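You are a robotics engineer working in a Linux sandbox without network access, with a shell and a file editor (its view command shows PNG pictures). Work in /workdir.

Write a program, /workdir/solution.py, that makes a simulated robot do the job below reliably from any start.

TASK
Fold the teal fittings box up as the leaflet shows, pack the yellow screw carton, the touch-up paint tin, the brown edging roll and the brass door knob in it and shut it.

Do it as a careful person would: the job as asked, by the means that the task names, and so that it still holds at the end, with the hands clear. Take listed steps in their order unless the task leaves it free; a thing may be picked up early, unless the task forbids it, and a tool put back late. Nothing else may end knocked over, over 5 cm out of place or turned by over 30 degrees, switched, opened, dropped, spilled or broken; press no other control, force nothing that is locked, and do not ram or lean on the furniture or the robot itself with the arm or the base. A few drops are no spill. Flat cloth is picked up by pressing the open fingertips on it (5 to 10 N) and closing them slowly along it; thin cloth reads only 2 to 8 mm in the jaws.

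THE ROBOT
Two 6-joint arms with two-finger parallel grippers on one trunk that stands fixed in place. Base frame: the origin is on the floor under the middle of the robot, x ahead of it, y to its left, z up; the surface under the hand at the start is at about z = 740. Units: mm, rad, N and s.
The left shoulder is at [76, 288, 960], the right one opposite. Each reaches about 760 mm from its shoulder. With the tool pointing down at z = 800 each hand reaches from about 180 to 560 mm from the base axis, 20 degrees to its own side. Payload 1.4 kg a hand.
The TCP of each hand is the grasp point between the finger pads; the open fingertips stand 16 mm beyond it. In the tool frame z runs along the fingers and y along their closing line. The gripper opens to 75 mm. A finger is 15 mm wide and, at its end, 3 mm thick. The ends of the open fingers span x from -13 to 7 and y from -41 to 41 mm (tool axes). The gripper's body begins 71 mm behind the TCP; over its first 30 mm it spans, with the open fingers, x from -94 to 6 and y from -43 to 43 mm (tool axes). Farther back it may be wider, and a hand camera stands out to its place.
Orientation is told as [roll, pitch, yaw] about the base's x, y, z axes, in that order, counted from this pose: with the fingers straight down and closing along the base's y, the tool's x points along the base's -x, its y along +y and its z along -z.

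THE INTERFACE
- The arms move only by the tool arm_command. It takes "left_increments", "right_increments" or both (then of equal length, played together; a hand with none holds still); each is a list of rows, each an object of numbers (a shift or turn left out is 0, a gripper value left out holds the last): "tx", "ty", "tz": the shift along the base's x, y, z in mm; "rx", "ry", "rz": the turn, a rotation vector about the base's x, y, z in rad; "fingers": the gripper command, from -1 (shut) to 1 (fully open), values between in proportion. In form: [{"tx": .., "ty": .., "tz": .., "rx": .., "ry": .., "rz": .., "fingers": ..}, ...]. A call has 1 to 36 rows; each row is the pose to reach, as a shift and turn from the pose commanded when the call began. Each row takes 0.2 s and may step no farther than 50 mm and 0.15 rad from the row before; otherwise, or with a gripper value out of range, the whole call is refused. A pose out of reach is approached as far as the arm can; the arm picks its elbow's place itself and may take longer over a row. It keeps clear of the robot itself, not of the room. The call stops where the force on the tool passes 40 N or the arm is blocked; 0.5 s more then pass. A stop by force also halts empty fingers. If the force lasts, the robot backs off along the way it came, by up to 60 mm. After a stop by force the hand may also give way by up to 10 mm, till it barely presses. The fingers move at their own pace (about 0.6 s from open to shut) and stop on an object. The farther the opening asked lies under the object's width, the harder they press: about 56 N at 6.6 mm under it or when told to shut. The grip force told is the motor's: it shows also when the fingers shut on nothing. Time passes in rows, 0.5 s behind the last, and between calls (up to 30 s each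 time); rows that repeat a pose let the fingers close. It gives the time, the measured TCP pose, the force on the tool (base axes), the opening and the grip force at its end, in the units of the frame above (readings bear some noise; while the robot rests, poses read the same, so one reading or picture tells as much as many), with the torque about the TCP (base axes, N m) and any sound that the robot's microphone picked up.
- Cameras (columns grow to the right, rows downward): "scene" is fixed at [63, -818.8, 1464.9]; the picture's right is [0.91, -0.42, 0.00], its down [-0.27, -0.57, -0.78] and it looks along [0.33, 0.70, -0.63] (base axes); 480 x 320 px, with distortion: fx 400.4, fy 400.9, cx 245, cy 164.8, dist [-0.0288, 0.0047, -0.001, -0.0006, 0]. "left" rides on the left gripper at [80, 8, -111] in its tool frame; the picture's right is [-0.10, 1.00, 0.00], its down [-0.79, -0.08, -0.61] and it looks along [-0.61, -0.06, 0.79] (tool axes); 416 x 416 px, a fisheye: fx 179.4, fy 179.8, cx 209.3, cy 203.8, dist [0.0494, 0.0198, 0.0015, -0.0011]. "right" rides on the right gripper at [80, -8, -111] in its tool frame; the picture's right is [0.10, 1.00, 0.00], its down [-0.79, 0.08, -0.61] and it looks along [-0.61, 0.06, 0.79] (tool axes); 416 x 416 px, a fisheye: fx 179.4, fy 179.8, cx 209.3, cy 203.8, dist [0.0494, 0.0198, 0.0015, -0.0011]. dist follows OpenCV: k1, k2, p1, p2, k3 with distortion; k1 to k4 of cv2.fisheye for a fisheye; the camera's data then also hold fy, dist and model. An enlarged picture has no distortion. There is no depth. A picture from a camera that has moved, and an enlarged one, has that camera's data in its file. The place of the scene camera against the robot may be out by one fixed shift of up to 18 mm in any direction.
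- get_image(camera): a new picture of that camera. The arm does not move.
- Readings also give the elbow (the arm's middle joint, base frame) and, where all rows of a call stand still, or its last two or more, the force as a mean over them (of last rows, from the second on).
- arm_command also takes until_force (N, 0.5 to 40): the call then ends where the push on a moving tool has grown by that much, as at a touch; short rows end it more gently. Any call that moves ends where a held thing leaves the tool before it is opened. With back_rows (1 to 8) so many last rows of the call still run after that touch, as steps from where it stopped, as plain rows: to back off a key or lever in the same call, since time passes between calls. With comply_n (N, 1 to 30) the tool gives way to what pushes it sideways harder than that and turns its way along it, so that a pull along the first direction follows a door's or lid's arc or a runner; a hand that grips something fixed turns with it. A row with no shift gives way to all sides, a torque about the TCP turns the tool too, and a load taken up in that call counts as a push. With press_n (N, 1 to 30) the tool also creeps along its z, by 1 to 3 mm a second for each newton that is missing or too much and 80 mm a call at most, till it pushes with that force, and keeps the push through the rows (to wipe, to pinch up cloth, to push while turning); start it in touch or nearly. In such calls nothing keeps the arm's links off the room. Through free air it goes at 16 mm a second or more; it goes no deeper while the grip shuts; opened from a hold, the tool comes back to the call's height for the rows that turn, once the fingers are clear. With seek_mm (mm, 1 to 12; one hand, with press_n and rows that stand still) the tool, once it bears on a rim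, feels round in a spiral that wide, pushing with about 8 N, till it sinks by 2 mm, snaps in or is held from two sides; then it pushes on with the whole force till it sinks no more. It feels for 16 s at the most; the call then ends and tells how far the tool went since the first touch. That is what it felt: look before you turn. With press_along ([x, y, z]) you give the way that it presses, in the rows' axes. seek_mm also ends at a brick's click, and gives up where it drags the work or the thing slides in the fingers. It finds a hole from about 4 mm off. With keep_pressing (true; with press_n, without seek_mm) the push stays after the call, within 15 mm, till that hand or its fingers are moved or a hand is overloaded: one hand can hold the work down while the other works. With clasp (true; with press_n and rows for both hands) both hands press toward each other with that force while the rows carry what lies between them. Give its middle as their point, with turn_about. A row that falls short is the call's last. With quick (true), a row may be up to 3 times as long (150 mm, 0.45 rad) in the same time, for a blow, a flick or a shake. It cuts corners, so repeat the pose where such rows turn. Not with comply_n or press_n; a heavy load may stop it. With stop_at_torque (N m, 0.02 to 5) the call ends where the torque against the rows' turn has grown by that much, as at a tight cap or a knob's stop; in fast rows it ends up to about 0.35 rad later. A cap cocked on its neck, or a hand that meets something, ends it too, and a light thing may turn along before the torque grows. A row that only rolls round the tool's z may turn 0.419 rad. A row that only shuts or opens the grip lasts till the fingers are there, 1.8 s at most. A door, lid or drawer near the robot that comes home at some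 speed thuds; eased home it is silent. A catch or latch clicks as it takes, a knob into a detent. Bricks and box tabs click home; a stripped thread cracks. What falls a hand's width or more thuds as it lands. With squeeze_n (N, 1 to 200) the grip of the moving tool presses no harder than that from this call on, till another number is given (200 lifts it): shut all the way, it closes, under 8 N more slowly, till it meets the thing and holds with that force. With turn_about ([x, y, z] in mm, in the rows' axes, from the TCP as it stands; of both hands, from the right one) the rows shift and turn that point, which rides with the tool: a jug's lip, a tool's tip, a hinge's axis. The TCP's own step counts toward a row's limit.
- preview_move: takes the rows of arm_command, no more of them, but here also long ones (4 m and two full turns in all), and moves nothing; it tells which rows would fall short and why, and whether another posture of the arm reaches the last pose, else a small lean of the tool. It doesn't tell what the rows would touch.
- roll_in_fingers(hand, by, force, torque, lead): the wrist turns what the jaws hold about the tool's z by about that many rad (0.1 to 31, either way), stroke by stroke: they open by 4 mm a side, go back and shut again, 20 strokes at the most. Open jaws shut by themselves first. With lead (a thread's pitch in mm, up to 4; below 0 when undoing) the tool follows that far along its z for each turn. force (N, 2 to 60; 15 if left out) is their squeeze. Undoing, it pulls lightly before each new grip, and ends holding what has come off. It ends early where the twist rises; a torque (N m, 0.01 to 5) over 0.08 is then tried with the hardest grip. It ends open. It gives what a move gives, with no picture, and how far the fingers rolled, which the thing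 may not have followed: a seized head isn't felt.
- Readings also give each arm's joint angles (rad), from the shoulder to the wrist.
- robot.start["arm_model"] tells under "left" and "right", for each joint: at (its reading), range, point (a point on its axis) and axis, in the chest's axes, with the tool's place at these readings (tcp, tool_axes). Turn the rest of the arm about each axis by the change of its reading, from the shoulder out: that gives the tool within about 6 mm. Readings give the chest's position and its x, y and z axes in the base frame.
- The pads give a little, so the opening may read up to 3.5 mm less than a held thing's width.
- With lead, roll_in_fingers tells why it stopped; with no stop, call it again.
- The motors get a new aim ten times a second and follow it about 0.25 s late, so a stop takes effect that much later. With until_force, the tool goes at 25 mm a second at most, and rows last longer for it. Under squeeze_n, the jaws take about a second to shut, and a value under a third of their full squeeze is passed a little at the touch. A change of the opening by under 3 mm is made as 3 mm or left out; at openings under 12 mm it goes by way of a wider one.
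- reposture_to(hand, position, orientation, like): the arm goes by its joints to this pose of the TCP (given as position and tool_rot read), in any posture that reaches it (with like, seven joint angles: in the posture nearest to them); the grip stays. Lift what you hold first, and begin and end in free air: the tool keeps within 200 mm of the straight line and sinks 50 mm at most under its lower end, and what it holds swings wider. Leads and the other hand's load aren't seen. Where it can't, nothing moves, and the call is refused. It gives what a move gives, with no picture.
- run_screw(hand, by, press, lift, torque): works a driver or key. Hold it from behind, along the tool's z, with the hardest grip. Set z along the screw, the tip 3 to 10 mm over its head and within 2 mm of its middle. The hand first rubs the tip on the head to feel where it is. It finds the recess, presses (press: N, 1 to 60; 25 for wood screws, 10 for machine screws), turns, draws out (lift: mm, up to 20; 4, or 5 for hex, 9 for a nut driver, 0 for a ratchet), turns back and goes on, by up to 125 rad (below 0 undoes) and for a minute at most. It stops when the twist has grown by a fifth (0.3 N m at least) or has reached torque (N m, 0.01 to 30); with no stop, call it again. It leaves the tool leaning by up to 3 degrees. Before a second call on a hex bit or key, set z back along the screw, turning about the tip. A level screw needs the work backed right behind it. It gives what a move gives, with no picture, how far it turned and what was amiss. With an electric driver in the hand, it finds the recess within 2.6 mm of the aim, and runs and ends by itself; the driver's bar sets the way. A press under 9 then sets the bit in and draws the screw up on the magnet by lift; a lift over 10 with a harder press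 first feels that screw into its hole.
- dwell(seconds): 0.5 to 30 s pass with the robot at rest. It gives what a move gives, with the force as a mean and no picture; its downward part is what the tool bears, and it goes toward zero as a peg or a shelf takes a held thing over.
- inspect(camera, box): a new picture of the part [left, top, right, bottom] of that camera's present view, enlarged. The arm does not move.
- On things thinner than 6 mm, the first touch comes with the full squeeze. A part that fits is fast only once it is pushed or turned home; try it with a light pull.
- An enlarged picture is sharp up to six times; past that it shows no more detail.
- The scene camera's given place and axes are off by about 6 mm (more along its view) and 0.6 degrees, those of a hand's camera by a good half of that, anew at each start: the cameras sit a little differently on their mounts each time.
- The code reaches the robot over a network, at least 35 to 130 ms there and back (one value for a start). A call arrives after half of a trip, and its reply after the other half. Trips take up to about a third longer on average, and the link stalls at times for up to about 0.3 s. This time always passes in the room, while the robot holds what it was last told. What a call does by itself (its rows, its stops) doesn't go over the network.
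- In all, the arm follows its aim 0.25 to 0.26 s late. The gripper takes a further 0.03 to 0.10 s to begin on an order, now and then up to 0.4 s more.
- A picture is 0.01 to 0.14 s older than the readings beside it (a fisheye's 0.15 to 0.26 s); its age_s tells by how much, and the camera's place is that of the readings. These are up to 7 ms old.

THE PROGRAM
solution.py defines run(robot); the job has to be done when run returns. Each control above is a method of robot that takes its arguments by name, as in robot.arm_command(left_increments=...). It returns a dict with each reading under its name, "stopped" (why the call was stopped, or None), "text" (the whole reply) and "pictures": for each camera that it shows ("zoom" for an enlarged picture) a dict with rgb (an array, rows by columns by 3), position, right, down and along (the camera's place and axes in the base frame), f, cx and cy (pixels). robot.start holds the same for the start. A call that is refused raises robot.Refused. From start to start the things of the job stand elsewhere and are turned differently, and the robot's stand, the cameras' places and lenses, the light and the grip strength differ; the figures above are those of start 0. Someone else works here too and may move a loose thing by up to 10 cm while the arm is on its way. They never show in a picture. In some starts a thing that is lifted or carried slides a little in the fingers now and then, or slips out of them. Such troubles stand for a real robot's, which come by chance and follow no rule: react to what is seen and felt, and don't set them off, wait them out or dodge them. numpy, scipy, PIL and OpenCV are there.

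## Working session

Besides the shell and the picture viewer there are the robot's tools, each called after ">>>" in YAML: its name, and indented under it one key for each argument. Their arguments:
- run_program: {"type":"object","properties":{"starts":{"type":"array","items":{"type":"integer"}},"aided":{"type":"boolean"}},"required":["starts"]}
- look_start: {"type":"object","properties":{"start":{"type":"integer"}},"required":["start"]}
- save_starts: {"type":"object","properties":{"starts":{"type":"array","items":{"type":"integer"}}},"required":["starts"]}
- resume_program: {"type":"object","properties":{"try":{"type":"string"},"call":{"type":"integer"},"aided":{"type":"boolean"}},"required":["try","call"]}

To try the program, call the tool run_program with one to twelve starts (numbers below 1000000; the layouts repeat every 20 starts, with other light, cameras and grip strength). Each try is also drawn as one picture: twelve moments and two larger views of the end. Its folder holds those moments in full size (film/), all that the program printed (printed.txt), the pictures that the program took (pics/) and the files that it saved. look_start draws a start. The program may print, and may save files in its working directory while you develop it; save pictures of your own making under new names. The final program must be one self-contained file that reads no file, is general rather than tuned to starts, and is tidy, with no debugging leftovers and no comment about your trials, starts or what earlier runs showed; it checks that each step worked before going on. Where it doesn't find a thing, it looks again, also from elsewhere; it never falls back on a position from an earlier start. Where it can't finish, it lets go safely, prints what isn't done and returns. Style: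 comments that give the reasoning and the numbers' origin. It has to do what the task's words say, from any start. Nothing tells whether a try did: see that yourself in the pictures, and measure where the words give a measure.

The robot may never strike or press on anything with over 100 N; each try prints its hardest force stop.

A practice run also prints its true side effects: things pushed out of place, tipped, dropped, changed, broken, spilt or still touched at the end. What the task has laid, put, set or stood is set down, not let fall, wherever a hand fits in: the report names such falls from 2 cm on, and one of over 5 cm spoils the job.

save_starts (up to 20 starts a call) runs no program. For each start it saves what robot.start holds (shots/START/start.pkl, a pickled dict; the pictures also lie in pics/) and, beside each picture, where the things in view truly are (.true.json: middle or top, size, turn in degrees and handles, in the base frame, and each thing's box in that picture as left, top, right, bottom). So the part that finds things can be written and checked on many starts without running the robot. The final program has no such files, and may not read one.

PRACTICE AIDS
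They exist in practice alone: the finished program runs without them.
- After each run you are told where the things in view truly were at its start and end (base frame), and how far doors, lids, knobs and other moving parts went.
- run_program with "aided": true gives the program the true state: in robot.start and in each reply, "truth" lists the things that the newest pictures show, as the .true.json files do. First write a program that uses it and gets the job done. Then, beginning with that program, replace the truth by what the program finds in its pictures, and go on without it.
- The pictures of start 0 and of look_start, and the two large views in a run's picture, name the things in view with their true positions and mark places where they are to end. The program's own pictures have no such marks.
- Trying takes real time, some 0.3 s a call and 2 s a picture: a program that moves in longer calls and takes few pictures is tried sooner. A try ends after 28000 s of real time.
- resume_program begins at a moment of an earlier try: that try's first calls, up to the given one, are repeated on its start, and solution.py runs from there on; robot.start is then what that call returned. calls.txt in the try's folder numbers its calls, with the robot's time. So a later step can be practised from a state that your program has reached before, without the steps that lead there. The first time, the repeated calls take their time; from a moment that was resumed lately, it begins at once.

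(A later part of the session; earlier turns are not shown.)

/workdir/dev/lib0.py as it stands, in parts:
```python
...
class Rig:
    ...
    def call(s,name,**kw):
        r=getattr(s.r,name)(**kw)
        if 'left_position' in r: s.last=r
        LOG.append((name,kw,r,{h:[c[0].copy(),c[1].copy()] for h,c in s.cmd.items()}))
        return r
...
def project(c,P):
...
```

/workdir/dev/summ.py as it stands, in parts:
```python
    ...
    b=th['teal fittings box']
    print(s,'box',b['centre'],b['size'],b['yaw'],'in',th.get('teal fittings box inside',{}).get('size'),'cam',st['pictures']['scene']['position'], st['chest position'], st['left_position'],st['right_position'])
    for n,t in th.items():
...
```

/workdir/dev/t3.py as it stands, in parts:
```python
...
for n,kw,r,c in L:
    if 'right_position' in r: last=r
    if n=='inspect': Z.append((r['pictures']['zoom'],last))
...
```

View /workdir/dev/a.png

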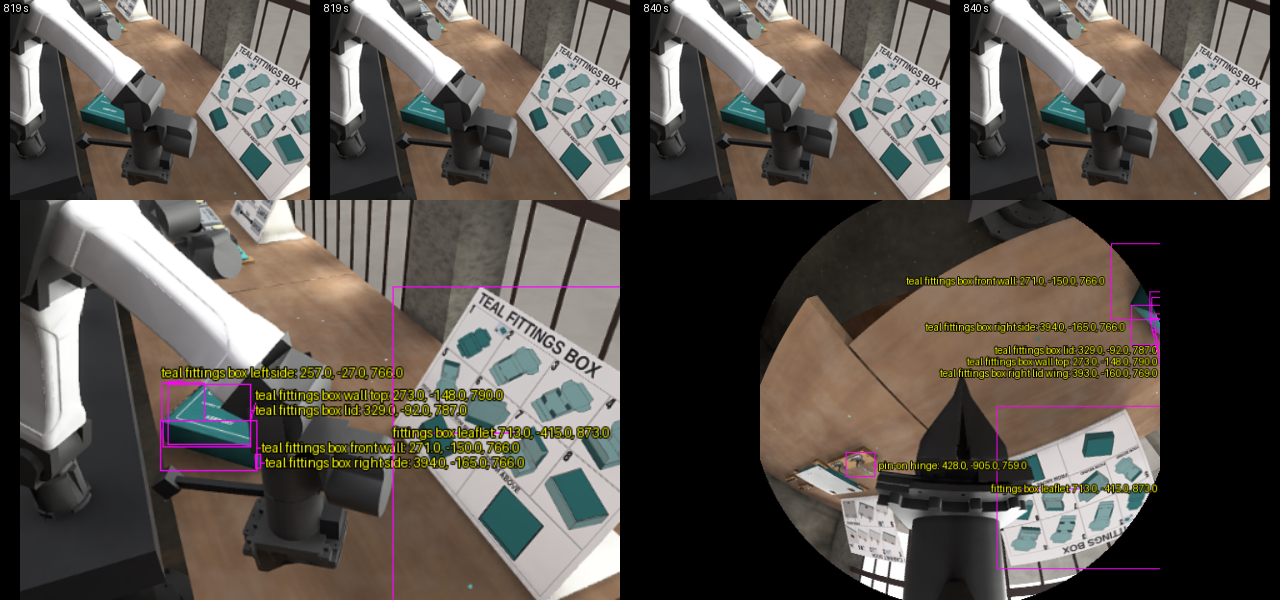

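```bash
cd /workdir; cat dev/e6.py | head -8; python3 - <<'E'
import json,glob,pickle,numpy as np,cv2
names={}
for s in range(20):
    T={}
    for c in('scene','left','right'):
        for t in json.load(open(f'shots/{s}/pics/000_{c}.true.json'))['things']: T[t['name']]=t
    o=[]
    for n,t in T.items():
        if 'teal fittings box ' in n or n.startswith('goal'): continue
        c=t.get('centre') or t.get('top')
        if abs(c[1])<750 and c[0]<900: o.append(f"{n.split()[-1]}({c[0]:.0f},{c[1]:.0f}"+(f",{t['yaw']:.0f}" if n.split()[-1] in('box','leaflet') else '')+')')
        names[n]=t.get('size')
    print(s,' '.join(o))
print({k:v for k,v in names.items() if 'leaflet' in k})
ims=[]
for s in range(20):
    st=pickle.load(open(f'shots/{s}/start.pkl','rb'))
    ims.append(cv2.resize(st['pictures']['right' if s%2 else 'left']['rgb'][...,::-1],(260,260),interpolation=cv2.INTER_AREA))
cv2.imwrite('dev/a.png',np.vstack([np.hstack(ims[i:i+5]) for i in range(0,20,5)]))
E
```

```text
def run(robot):
    try:
        g=begin(robot)
        g.home('left',[330,300,900]); g.home('right',[330,-250,900])
        a=rad(thing(g,'carton')['yaw'])
        shift_item(g,'left','carton',(300,340),(-np.sin(a),np.cos(a),0)); shift_item(g,'left','tin',(400,340),tilt=20); park(g,'left')
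        PA=Box(400,0,0)
        side(g,-1,PA); side(g,1,PA); print('sides done',g.n)
0 box(331,-7,-71) carton(284,270) tin(196,156) roll(515,-183) knob(278,-347)
1 box(369,-77,-79) carton(437,281) tin(462,153) roll(255,-393) knob(392,-337)
2 box(326,55,-76) carton(374,353) tin(319,249) roll(223,-197) knob(489,-233)
3 box(420,-74,-81) carton(476,127) tin(489,246) roll(494,-368) knob(341,-436)
4 box(396,-63,-72) carton(440,145) tin(541,194) roll(440,-240) knob(253,-269)
5 box(360,57,-90) carton(330,326) tin(473,320) roll(525,-170) knob(437,-328)
6 box(393,-29,-88) carton(205,227) tin(502,207) roll(331,-241) knob(564,-254)
7 box(341,18,-88) carton(373,303) tin(558,207) roll(442,-299) knob(274,-196)
8 box(430,68,-100) carton(602,316) tin(488,359) roll(382,-269) knob(345,-99)
9 box(360,-39,-99) carton(320,199) tin(563,147) roll(394,-245) knob(381,-336)
10 box(431,-42,-97) carton(265,130) tin(520,223) roll(305,-261) knob(456,-322)
11 box(450,72,-102) carton(283,237) tin(363,290) roll(418,-197) knob(286,-207)
12 box(472,91,-58) carton(470,358) tin(559,372) roll(492,-179) knob(575,-147)
13 box(414,-73,-65) carton(353,244) tin(451,187) roll(510,-389) knob(347,-271)
14 box(475,60,-53) carton(522,370) tin(366,263) roll(605,-235) knob(568,-104)
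15 box(353,-181,-45) carton(349,58) tin(649,149) roll(287,-444) knob(476,-452)
16 box(442,107,-79) carton(437,311) tin(347,461) roll(370,-259) knob(504,-150)
17 box(308,-64,-117) carton(312,137) tin(448,114) roll(482,-363) knob(413,-302)
18 box(342,-22,-94) carton(389,285) tin(557,237) roll(333,-344) knob(457,-215)
19 box(397,-45,-51) carton(415,225) tin(276,239) roll(283,-301) knob(456,-223)
{}
```

View /workdir/dev/a.png

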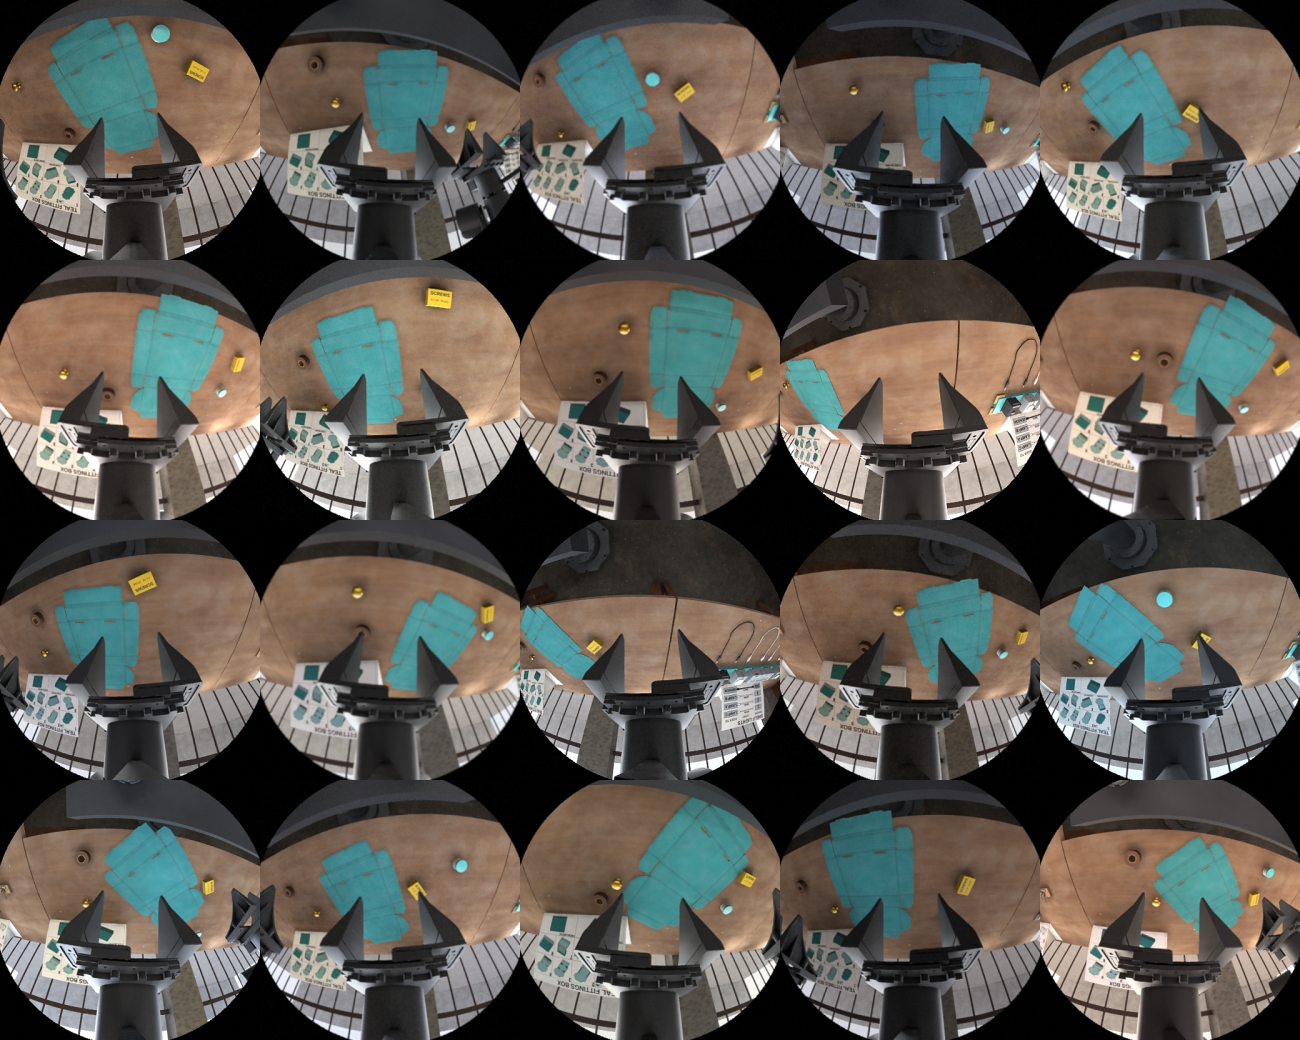

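```bash
cd /workdir; python3 - <<'E'
import json,glob,pickle,numpy as np,cv2,sys
sys.path.insert(0,'dev')
from lib0 import *
ims=[]
for s in range(20):
    st=pickle.load(open(f'shots/{s}/start.pkl','rb'))
    T={}
    for c in('scene','left','right'):
        for t in json.load(open(f'shots/{s}/pics/000_{c}.true.json'))['things']: T[t['name']]=t
    print(s,T['teal fittings box'].get('centre')[2],st['chest position'],np.round(st['left_position']),np.round(st['right_position']),np.round(st['pictures']['scene']['position']),[n for n in T if 'teal' not in n and 'goal' not in n][4:])
    X,Y=np.meshgrid(np.arange(900,50,-3.4),np.arange(700,-700,-4.4),indexing='ij'); P=np.stack([X,Y,X*0+740],-1)
    o=np.zeros((*X.shape,3),np.float32);W=np.zeros(X.shape,np.float32)
    for c,w0 in(('scene',0.3),('left',1),('right',1)):
        c=st['pictures'][c]; x=project(c,P).astype(np.float32); im=cv2.remap(c['rgb'],x[...,0],x[...,1],cv2.INTER_LINEAR).astype(np.float32)
        w=w0*np.clip(im.sum(2)/300,0,1)**4*np.clip(im[...,0]-im[...,2],3,30)+1e-6
        o+=im*w[...,None];W+=w
    im=(o/W[...,None])[...,::-1].astype(np.uint8).copy()
    for x in(200,300,600): cv2.line(im,(0,int((900-x)/3.4)),(400,int((900-x)/3.4)),(0,0,255),1)
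    for y in(-400,0,400): cv2.line(im,(int((700-y)/4.4),0),(int((700-y)/4.4),400),(0,0,255),1)
    cv2.putText(im,str(s),(4,16),0,0.6,(0,255,255),2);ims.append(im)
cv2.imwrite('dev/a.png',np.vstack([np.hstack(ims[i:i+5]) for i in range(0,20,5)]))
E
```

```text
0 741.0 [0.0, -0.1, 959.8] [326.  82. 954.] [ 294. -157.  991.] [  63. -819. 1465.] []
1 741.0 [-0.1, -0.1, 960.0] [327.  68. 954.] [ 283. -175.  995.] [ -168. -1282.  1996.] []
2 741.0 [-0.0, 0.1, 959.8] [ 323.  233. 1006.] [ 317. -113.  952.] [  51. -835. 1232.] []
3 741.0 [-0.2, -0.0, 960.2] [292. 416. 950.] [ 306. -250. 1002.] [ -109. -1148.  1593.] []
4 741.0 [-0.2, -0.0, 960.1] [328.  79. 953.] [ 320. -228.  987.] [  66. -959. 1371.] []
5 741.0 [-0.0, -0.2, 959.9] [244. 486. 993.] [ 320. -102.  952.] [ 313. -764. 1524.] []
6 741.0 [0.1, 0.0, 960.0] [317. 102. 953.] [ 347. -186.  952.] [ -308. -1365.  1891.] []
7 741.0 [-0.1, -0.1, 960.1] [304. 137. 985.] [ 311. -122.  953.] [ -77. -289. 2098.] []
8 741.0 [-0.0, 0.1, 959.8] [289. 566. 954.] [269. -58. 952.] [  -34. -1289.  1968.] []
9 741.0 [-0.1, 0.2, 960.0] [ 255.   94. 1011.] [ 322. -228.  952.] [  -78. -1557.  1700.] []
10 741.0 [0.0, 0.0, 960.1] [320.  94. 953.] [ 332. -214.  952.] [ 211. -868. 1364.] []
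11 741.0 [0.1, 0.1, 960.0] [ 302.  142. 1022.] [ 312. -117.  954.] [ 316. -764. 1497.] []
12 741.0 [0.1, 0.1, 960.0] [283. 571. 953.] [ 290. -422.  951.] [-334.  775. 1730.] []
13 741.0 [0.0, 0.1, 960.0] [327.  84. 952.] [ 317. -234.  952.] [ 190. -934. 1354.] []
14 741.0 [0.0, 0.0, 960.0] [378. 272. 952.] [ 282. -432.  985.] [ 224. -576. 1629.] []
15 741.0 [-0.1, 0.0, 960.2] [275.  11. 954.] [ 279. -278. 1017.] [ 208. -928. 1485.] []
16 741.0 [0.2, -0.1, 959.9] [319. 236. 994.] [274. -25. 982.] [ -65.  770. 1905.] []
17 741.0 [0.1, 0.2, 960.1] [271.  42. 953.] [ 333. -212.  952.] [ 151. -929. 1469.] []
18 741.0 [-0.1, -0.2, 959.9] [312. 122. 952.] [ 315. -115.  974.] [ 309. -842. 1465.] []
19 741.0 [-0.0, -0.0, 960.0] [313.  99. 952.] [ 284. -175. 1017.] [ 158. -888. 1437.] []
```

View /workdir/dev/a.png

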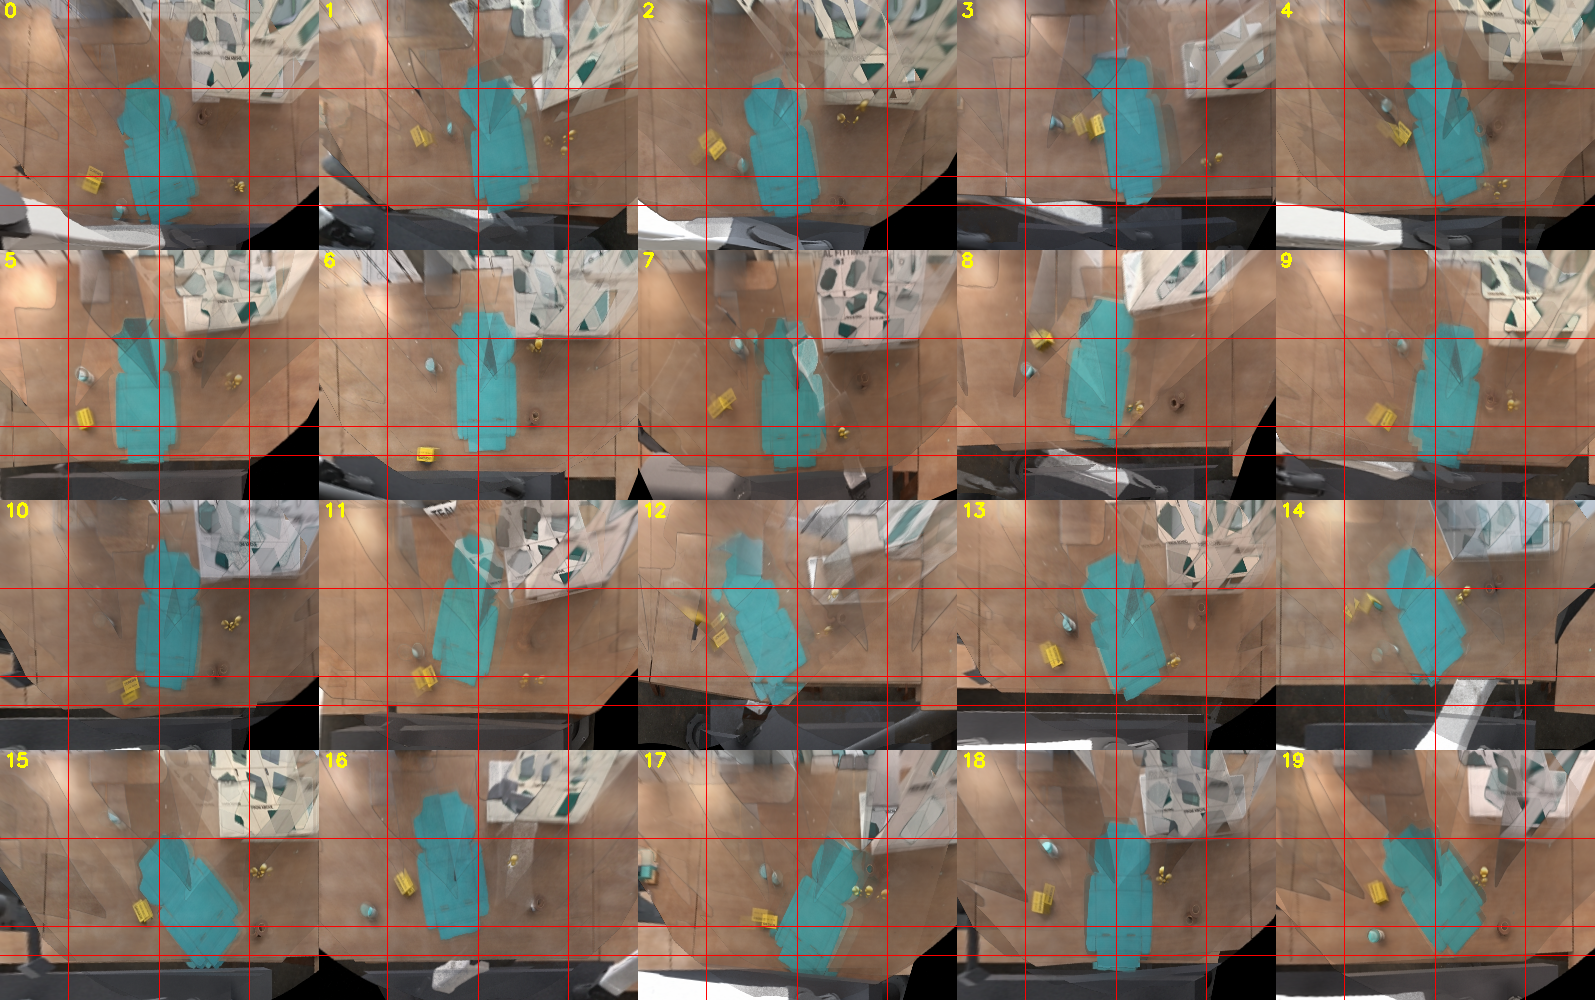

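```bash
cd /workdir
python3 dev/t7.py 2>&1 | cut -c1-230; python3 - <<'E'
import pickle,cv2,numpy as np
L=pickle.load(open('/workdir/runs/036_start10/log.pkl','rb'))+pickle.load(open('/workdir/runs/033_start10/log.pkl','rb'))+pickle.load(open('/workdir/runs/032_start10/log.pkl','rb'))
ims=[e[2]['pictures'][e[1]['camera']]['rgb'] for e in L if e[0]=='get_image' and e[1]['camera']!='scene']
print(len(ims)); c=[e[2]['pictures'][e[1]['camera']] for e in L if e[0]=='get_image' and e[1]['camera']!='scene'][0]; print({k:v for k,v in c.items() if k!='rgb'})
ims=[cv2.resize(i[:300,:,::-1],None,fx=1.5,fy=1.5,interpolation=cv2.INTER_CUBIC) for i in ims[:4]]
cv2.imwrite('/workdir/dev/a.png',np.vstack([np.hstack(ims[:2]),np.hstack(ims[2:4])]))
E
```

```text
start6 left    cost 721 rms [1.35, 1.08, 1.33, 0.37, 0.23, 0.25] off [-18.   3.  10.   2. -34. -21.] mnt [-2.5 -2.  -4.7] []
start6 left g  cost 589 rms [1.18, 1.05, 1.13, 0.28, 0.19, 0.25] off [-19.   5.  -3.   3. -35. -22.] mnt [-2.5 -2.4 -2.6] [-0.5  2.6  7.1  3.2  0. ]
start6 left b  cost 444 rms [1.28, 0.9, 1.15, 0.25, 0.15, 0.19] off [-18.   6.   4.   4. -36. -21.] mnt [-2.3 -2.3 -4.2] [-2.2 -0.9 -0.5 -3.4 -2.1 -1.8]
start6 left s  cost 558 rms [1.2, 0.9, 1.13, 0.27, 0.18, 0.25] off [-19.   0.  10.   2. -35. -22.] mnt [-2.3 -2.5 -3.1] [5.4 0.1 0. ]
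start6 left c  cost 475 rms [1.12, 0.96, 1.15, 0.26, 0.2, 0.15] off [-16.   7.   4.   3. -36. -20.] mnt [-2.5 -2.4 -4.2] [-13.7 -10.1  -5.   -7.4  -4.   -2.6]
start6 left gb cost 380 rms [1.14, 0.89, 1.05, 0.22, 0.13, 0.2] off [-19.   6.  -9.   3. -37. -22.] mnt [-2.3 -2.5 -2.9] [-0.4  3.2  4.7 -1.1 -0.  -2.  -0.8 -1.1 -3.1 -2.6 -1.6]
start6 left gs cost 535 rms [1.17, 0.91, 1.08, 0.26, 0.17, 0.25] off [-20.   3.   7.   3. -36. -22.] mnt [-2.3 -2.6 -2.6] [-0.3  0.3  3.4 10.  -0.   4.2 -1.   0. ]
start6 left gc cost 451 rms [0.99, 1.02, 1.08, 0.25, 0.2, 0.16] off [-16.  13.   6.   2. -36. -20.] mnt [-2.4 -2.4 -3.9] [ -0.8  -0.7  14.  -43.1   0.  -14.   -0.9  -1.1   5.9 -21.5  -2.4]
start6 right    cost 2482 rms [1.58, 1.48, 1.55, 0.44, 0.48, 0.56] off [ -9.  -9.  26. -34. -22. -24.] mnt [ 3.8  0.4 -7.8] []
start6 right g  cost 2163 rms [1.64, 1.29, 1.45, 0.42, 0.31, 0.58] off [-11. -33.  27. -32. -25. -24.] mnt [ 4.1  0.5 -5. ] [ 1.8 -0.1 15.3 14.4  0. ]
start6 right b  cost 1434 rms [1.31, 0.98, 1.45, 0.39, 0.4, 0.31] off [ -8.  -7.  21. -31. -22. -20.] mnt [ 4.   0.5 -7.6] [-4.1 -2.1 -0.8 -2.8 -2.7 -7.5]
start6 right s  cost 2329 rms [1.71, 1.37, 1.54, 0.44, 0.41, 0.56] off [ -9.  -8.  21. -33. -22. -24.] mnt [ 3.9  0.3 -7.3] [ 5.  -0.3  0. ]
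start6 right c  cost 1775 rms [1.16, 1.19, 1.27, 0.4, 0.31, 0.53] off [ -9.  -8.  24. -35. -27. -27.] mnt [ 4.3  0.4 -7.8] [-15.4  -7.4 -14.1 -16.9  -6.9  -3.3]
start6 right gb cost 1072 rms [1.27, 0.74, 1.16, 0.42, 0.25, 0.33] off [ -9. -38.  22. -33. -25. -19.] mnt [ 4.2  0.3 -5.7] [ 2.8  0.3 17.1 12.1  0.  -4.  -4.8 -1.7  0.4 -2.3 -8. ]
start6 right gs cost 2089 rms [1.61, 1.38, 1.42, 0.4, 0.29, 0.56] off [-10. -33.  25. -32. -24. -23.] mnt [ 4.2  0.5 -5.3] [ 2.   0.1  9.7 57.3 -0.   3.8 -8.7  0. ]
start6 right gc cost 1725 rms [1.23, 1.2, 1.25, 0.4, 0.28, 0.53] off [ -9. -46.  29. -32. -26. -26.] mnt [ 4.3  0.2 -7.5] [  4.4  -1.7  -0.5  36.3  -0.  -15.2 -32.4 -10.1 -15.    7.2  -3.2]
start10 left    cost 535 rms [1.28, 0.73, 0.94, 0.24, 0.13, 0.17] off [-22.   1.   5.  18. -29. -42.] mnt [ 4.3  0.4 -3.7] []
start10 left g  cost 484 rms [1.33, 0.66, 0.87, 0.23, 0.15, 0.16] off [-22.  -9.  11.  16. -29. -41.] mnt [ 4.4  0.2 -3. ] [ 1.  -1.8  9.   3.1  0. ]
start10 left b  cost 409 rms [0.97, 0.56, 0.9, 0.25, 0.13, 0.15] off [-22.   5.   2.  18. -30. -43.] mnt [ 3.9  0.3 -4.2] [-2.4 -0.1 -0.3 -1.8 -0.5 -0.4]
start10 left s  cost 532 rms [1.27, 0.74, 0.95, 0.24, 0.15, 0.16] off [-22.   0.   6.  14. -29. -42.] mnt [ 4.3  0.3 -3.4] [4.6 0.7 0. ]
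start10 left c  cost 430 rms [1.08, 0.62, 0.81, 0.24, 0.15, 0.17] off [-20.   5.  -2.  20. -29. -42.] mnt [ 4.4  0.2 -3.8] [-9.7  5.1 -0.9 -5.6 -2.7 -0.1]
start10 left gb cost 366 rms [1.0, 0.51, 0.8, 0.23, 0.14, 0.13] off [-22. -10.   6.  16. -30. -42.] mnt [ 4.   0.1 -3.4] [ 1.4 -1.1  8.6  6.4 -0.  -2.5 -0.6  0.3 -0.8 -0.2 -0.1]
start10 left gs cost 447 rms [1.24, 0.72, 0.87, 0.2, 0.18, 0.15] off [-22.  -8.  11.  14. -30. -42.] mnt [ 4.3  0.2 -2.9] [  1.   -1.7   8.5 -35.5  -0.    3.1   7.2   0. ]
start10 left gc cost 407 rms [1.05, 0.64, 0.81, 0.22, 0.15, 0.17] off [-21.  11. -13.  20. -29. -41.] mnt [ 4.4  0.2 -3.4] [-0.8  2.3  4.7 57.1  0.  -8.2 16.6  4.3 -1.1 17.8 -0.1]
start10 right    cost 255 rms [0.76, 0.84, 0.65, 0.15, 0.16, 0.12] off [-14.  -4.  19.  -8. -17.  75.] mnt [ 1.3 -0.8 -1.4] []
start10 right g  cost 186 rms [0.63, 0.83, 0.58, 0.11, 0.13, 0.12] off [-14.  -8.   2.  -7. -16.  77.] mnt [ 1.4 -0.6  0.6] [-0.1  3.6  7.3 13.2  0. ]
start10 right b  cost 168 rms [0.69, 0.65, 0.54, 0.12, 0.15, 0.09] off [-14.  -3.  15.  -5. -17.  75.] mnt [ 1.7 -0.6 -1. ] [-1.8 -0.6  0.2 -0.7 -1.2 -0.7]
start10 right s  cost 213 rms [0.82, 0.84, 0.63, 0.11, 0.12, 0.12] off [-14.  -8.  19.  -6. -16.  75.] mnt [ 1.5 -0.7  0. ] [2.6 1.5 0. ]
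start10 right c  cost 206 rms [0.71, 0.86, 0.66, 0.12, 0.12, 0.12] off [-14.  -8.  18.  -5. -17.  76.] mnt [ 1.6 -0.6  0.3] [-2.3 -4.1 -5.9 -8.2 -6.   0.3]
start10 right gb cost 124 rms [0.6, 0.61, 0.53, 0.11, 0.12, 0.09] off [-14.  -9.   3.  -6. -16.  76.] mnt [ 1.9 -0.5  0.5] [ 0.   3.   7.1 10.6  0.  -1.7 -0.5 -0.4 -0.6 -1.  -0.9]
start10 right gs cost 184 rms [0.62, 0.82, 0.58, 0.11, 0.13, 0.12] off [-14.  -8.   1.  -7. -16.  77.] mnt [ 1.4 -0.5  0.7] [-0.2  3.9  5.9 22.1 -0.   0.8 -1.3  0. ]
start10 right gc cost 183 rms [0.59, 0.82, 0.58, 0.11, 0.13, 0.12] off [-14.   1.  -2.  -8. -16.  77.] mnt [ 1.4 -0.5  0.4] [-1.1  4.4  8.6  2.3  0.  -2.6  6.1  0.2  1.4 -5.   0.2]
2
{'position': array([207.2, 457.3, 976.9]), 'right': array([-0.4961,  0.867 ,  0.0471]), 'down': array([0.6993, 0.3668, 0.6136]), 'along': array([ 0.5147,  0.3374, -0.7882]), 'f': 179.4, 'cx': 209.3, 'cy': 203.8, 'fy': 179.8, 'dist': array([ 0.0494,  0.0198,  0.0015, -0.0011]), 'model': 'fisheye', 'age_s': 0.181}Traceback (most recent call last):
  File "<stdin>", line 6, in <module>
    return _nx.concatenate(arrs, 1, dtype=dtype, casting=casting)
           ~~~~~~~~~~~~~~~^^^^^^^^^^^^^^^^^^^^^^^^^^^^^^^^^^^^^^^
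ValueError: need at least one array to concatenate
```

View /workdir/dev/a.png

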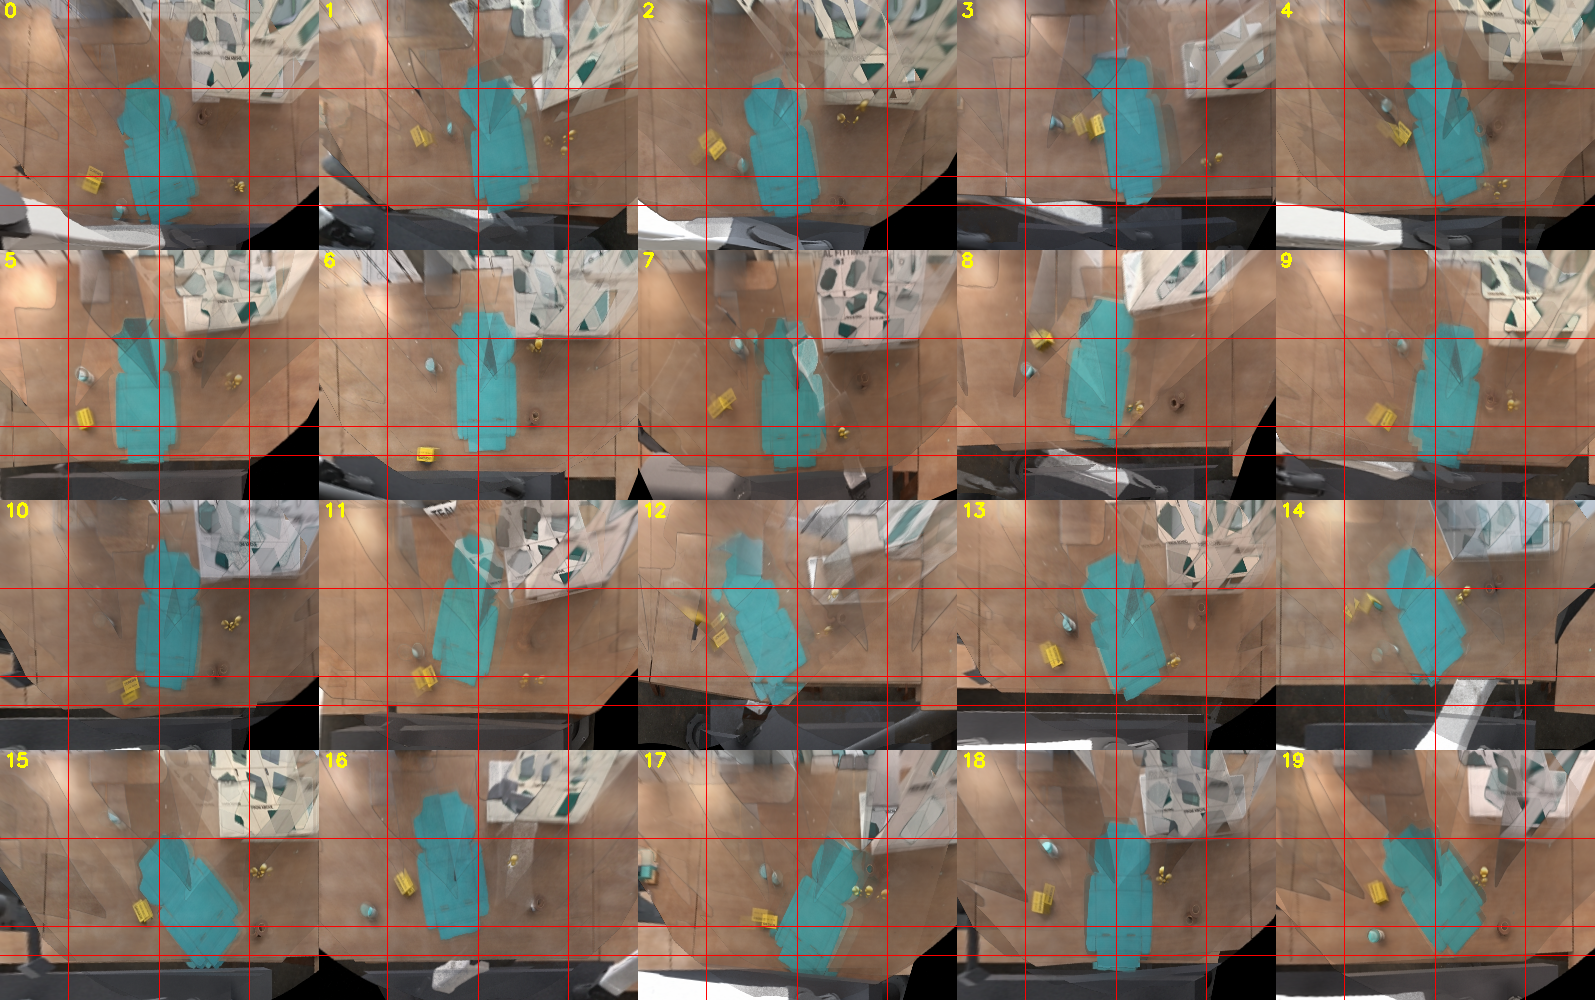

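```bash
cd /workdir; python3 - <<'E'
import json,glob,pickle,numpy as np,cv2,sys
sys.path.insert(0,'dev')
from lib0 import *
np.set_printoptions(precision=2)
ims=[]
for s in range(0,20):
    st=pickle.load(open(f'shots/{s}/start.pkl','rb')); o=[]
    for c in('scene','left','right'):
        f=cv2.GaussianBlur(st['pictures'][c]['rgb'].astype(np.float32),(0,0),0.7); R,G,B=f[...,0],f[...,1],f[...,2]; t=(G-R)/(G+R+30)
        teal=t>0.15; wood=(t<-0.05)&(R>70)
        fin=f[235:262,130:160].reshape(-1,3); fin=np.median(fin,0)
        o.append(f"{c[0]} teal {np.median(f[teal],0).round()} {np.percentile(t[teal],[30,70])} wood {np.median(f[wood],0).round()} {np.percentile(t[wood],[20,80])}")
    if s%2==0: print(s,' | '.join(o).replace('. ',' ').replace('.]',']'))
    if s<8: ims.append(cv2.resize(st['pictures']['left']['rgb'][160:300,110:310,::-1],None,fx=2,fy=2,interpolation=cv2.INTER_CUBIC))
cv2.imwrite('dev/a.png',np.vstack([np.hstack(ims[:4]),np.hstack(ims[4:])]))
E
```

```text
0 s teal [ 72 137 136] [0.26 0.28] wood [125  94  74] [-0.13 -0.1 ] | l teal [ 67 130 129] [0.27 0.29] wood [130  99  77] [-0.12 -0.11] | r teal [ 64 130 141] [0.28 0.3 ] wood [118  93  80] [-0.11 -0.09]
2 s teal [ 83 165 174] [0.28 0.3 ] wood [136 110  91] [-0.1  -0.08] | l teal [ 67 134 143] [0.28 0.3 ] wood [131 105  87] [-0.11 -0.09] | r teal [ 59 124 129] [0.29 0.31] wood [104  85  69] [-0.09 -0.08]
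4 s teal [ 76 148 148] [0.27 0.29] wood [133 103  81] [-0.12 -0.09] | l teal [ 72 147 154] [0.29 0.31] wood [138 112  92] [-0.1  -0.09] | r teal [ 50 103 107] [0.28 0.3 ] wood [94 74 60] [-0.11 -0.09]
6 s teal [ 86 167 171] [0.27 0.3 ] wood [159 129 106] [-0.1  -0.09] | l teal [ 82 163 165] [0.28 0.3 ] wood [160 128 101] [-0.1  -0.09] | r teal [ 86 169 174] [0.28 0.3 ] wood [150 119  97] [-0.11 -0.09]
8 s teal [ 93 174 177] [0.26 0.28] wood [148 117  95] [-0.11 -0.09] | l teal [ 94 172 169] [0.25 0.27] wood [181 138 108] [-0.13 -0.11] | r teal [ 68 130 132] [0.26 0.28] wood [125  95  76] [-0.13 -0.11]
10 s teal [ 71 143 146] [0.28 0.31] wood [123  98  79] [-0.1  -0.09] | l teal [ 65 131 137] [0.28 0.3 ] wood [126 100  82] [-0.1  -0.09] | r teal [ 57 117 124] [0.28 0.3 ] wood [99 80 67] [-0.1  -0.09]
12 s teal [ 90 172 179] [0.27 0.29] wood [161 132 110] [-0.1  -0.08] | l teal [ 79 157 164] [0.28 0.3 ] wood [149 122 101] [-0.1  -0.08] | r teal [ 87 164 164] [0.26 0.28] wood [152 117  93] [-0.12 -0.1 ]
14 s teal [ 82 161 165] [0.28 0.3 ] wood [152 123 100] [-0.1  -0.09] | l teal [ 72 154 166] [0.31 0.33] wood [140 118 102] [-0.08 -0.06] | r teal [ 76 151 154] [0.28 0.3 ] wood [138 110  89] [-0.1  -0.09]
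16 s teal [ 74 143 148] [0.27 0.29] wood [146 116  95] [-0.11 -0.1 ] | l teal [ 66 134 141] [0.28 0.3 ] wood [132 106  88] [-0.1  -0.09] | r teal [ 68 140 150] [0.29 0.31] wood [122 100  85] [-0.1  -0.08]
18 s teal [ 72 142 146] [0.28 0.3 ] wood [125  98  80] [-0.11 -0.09] | l teal [ 51 105 110] [0.28 0.3 ] wood [105  82  67] [-0.11 -0.09] | r teal [ 72 146 155] [0.29 0.31] wood [127 103  87] [-0.1  -0.09]
```

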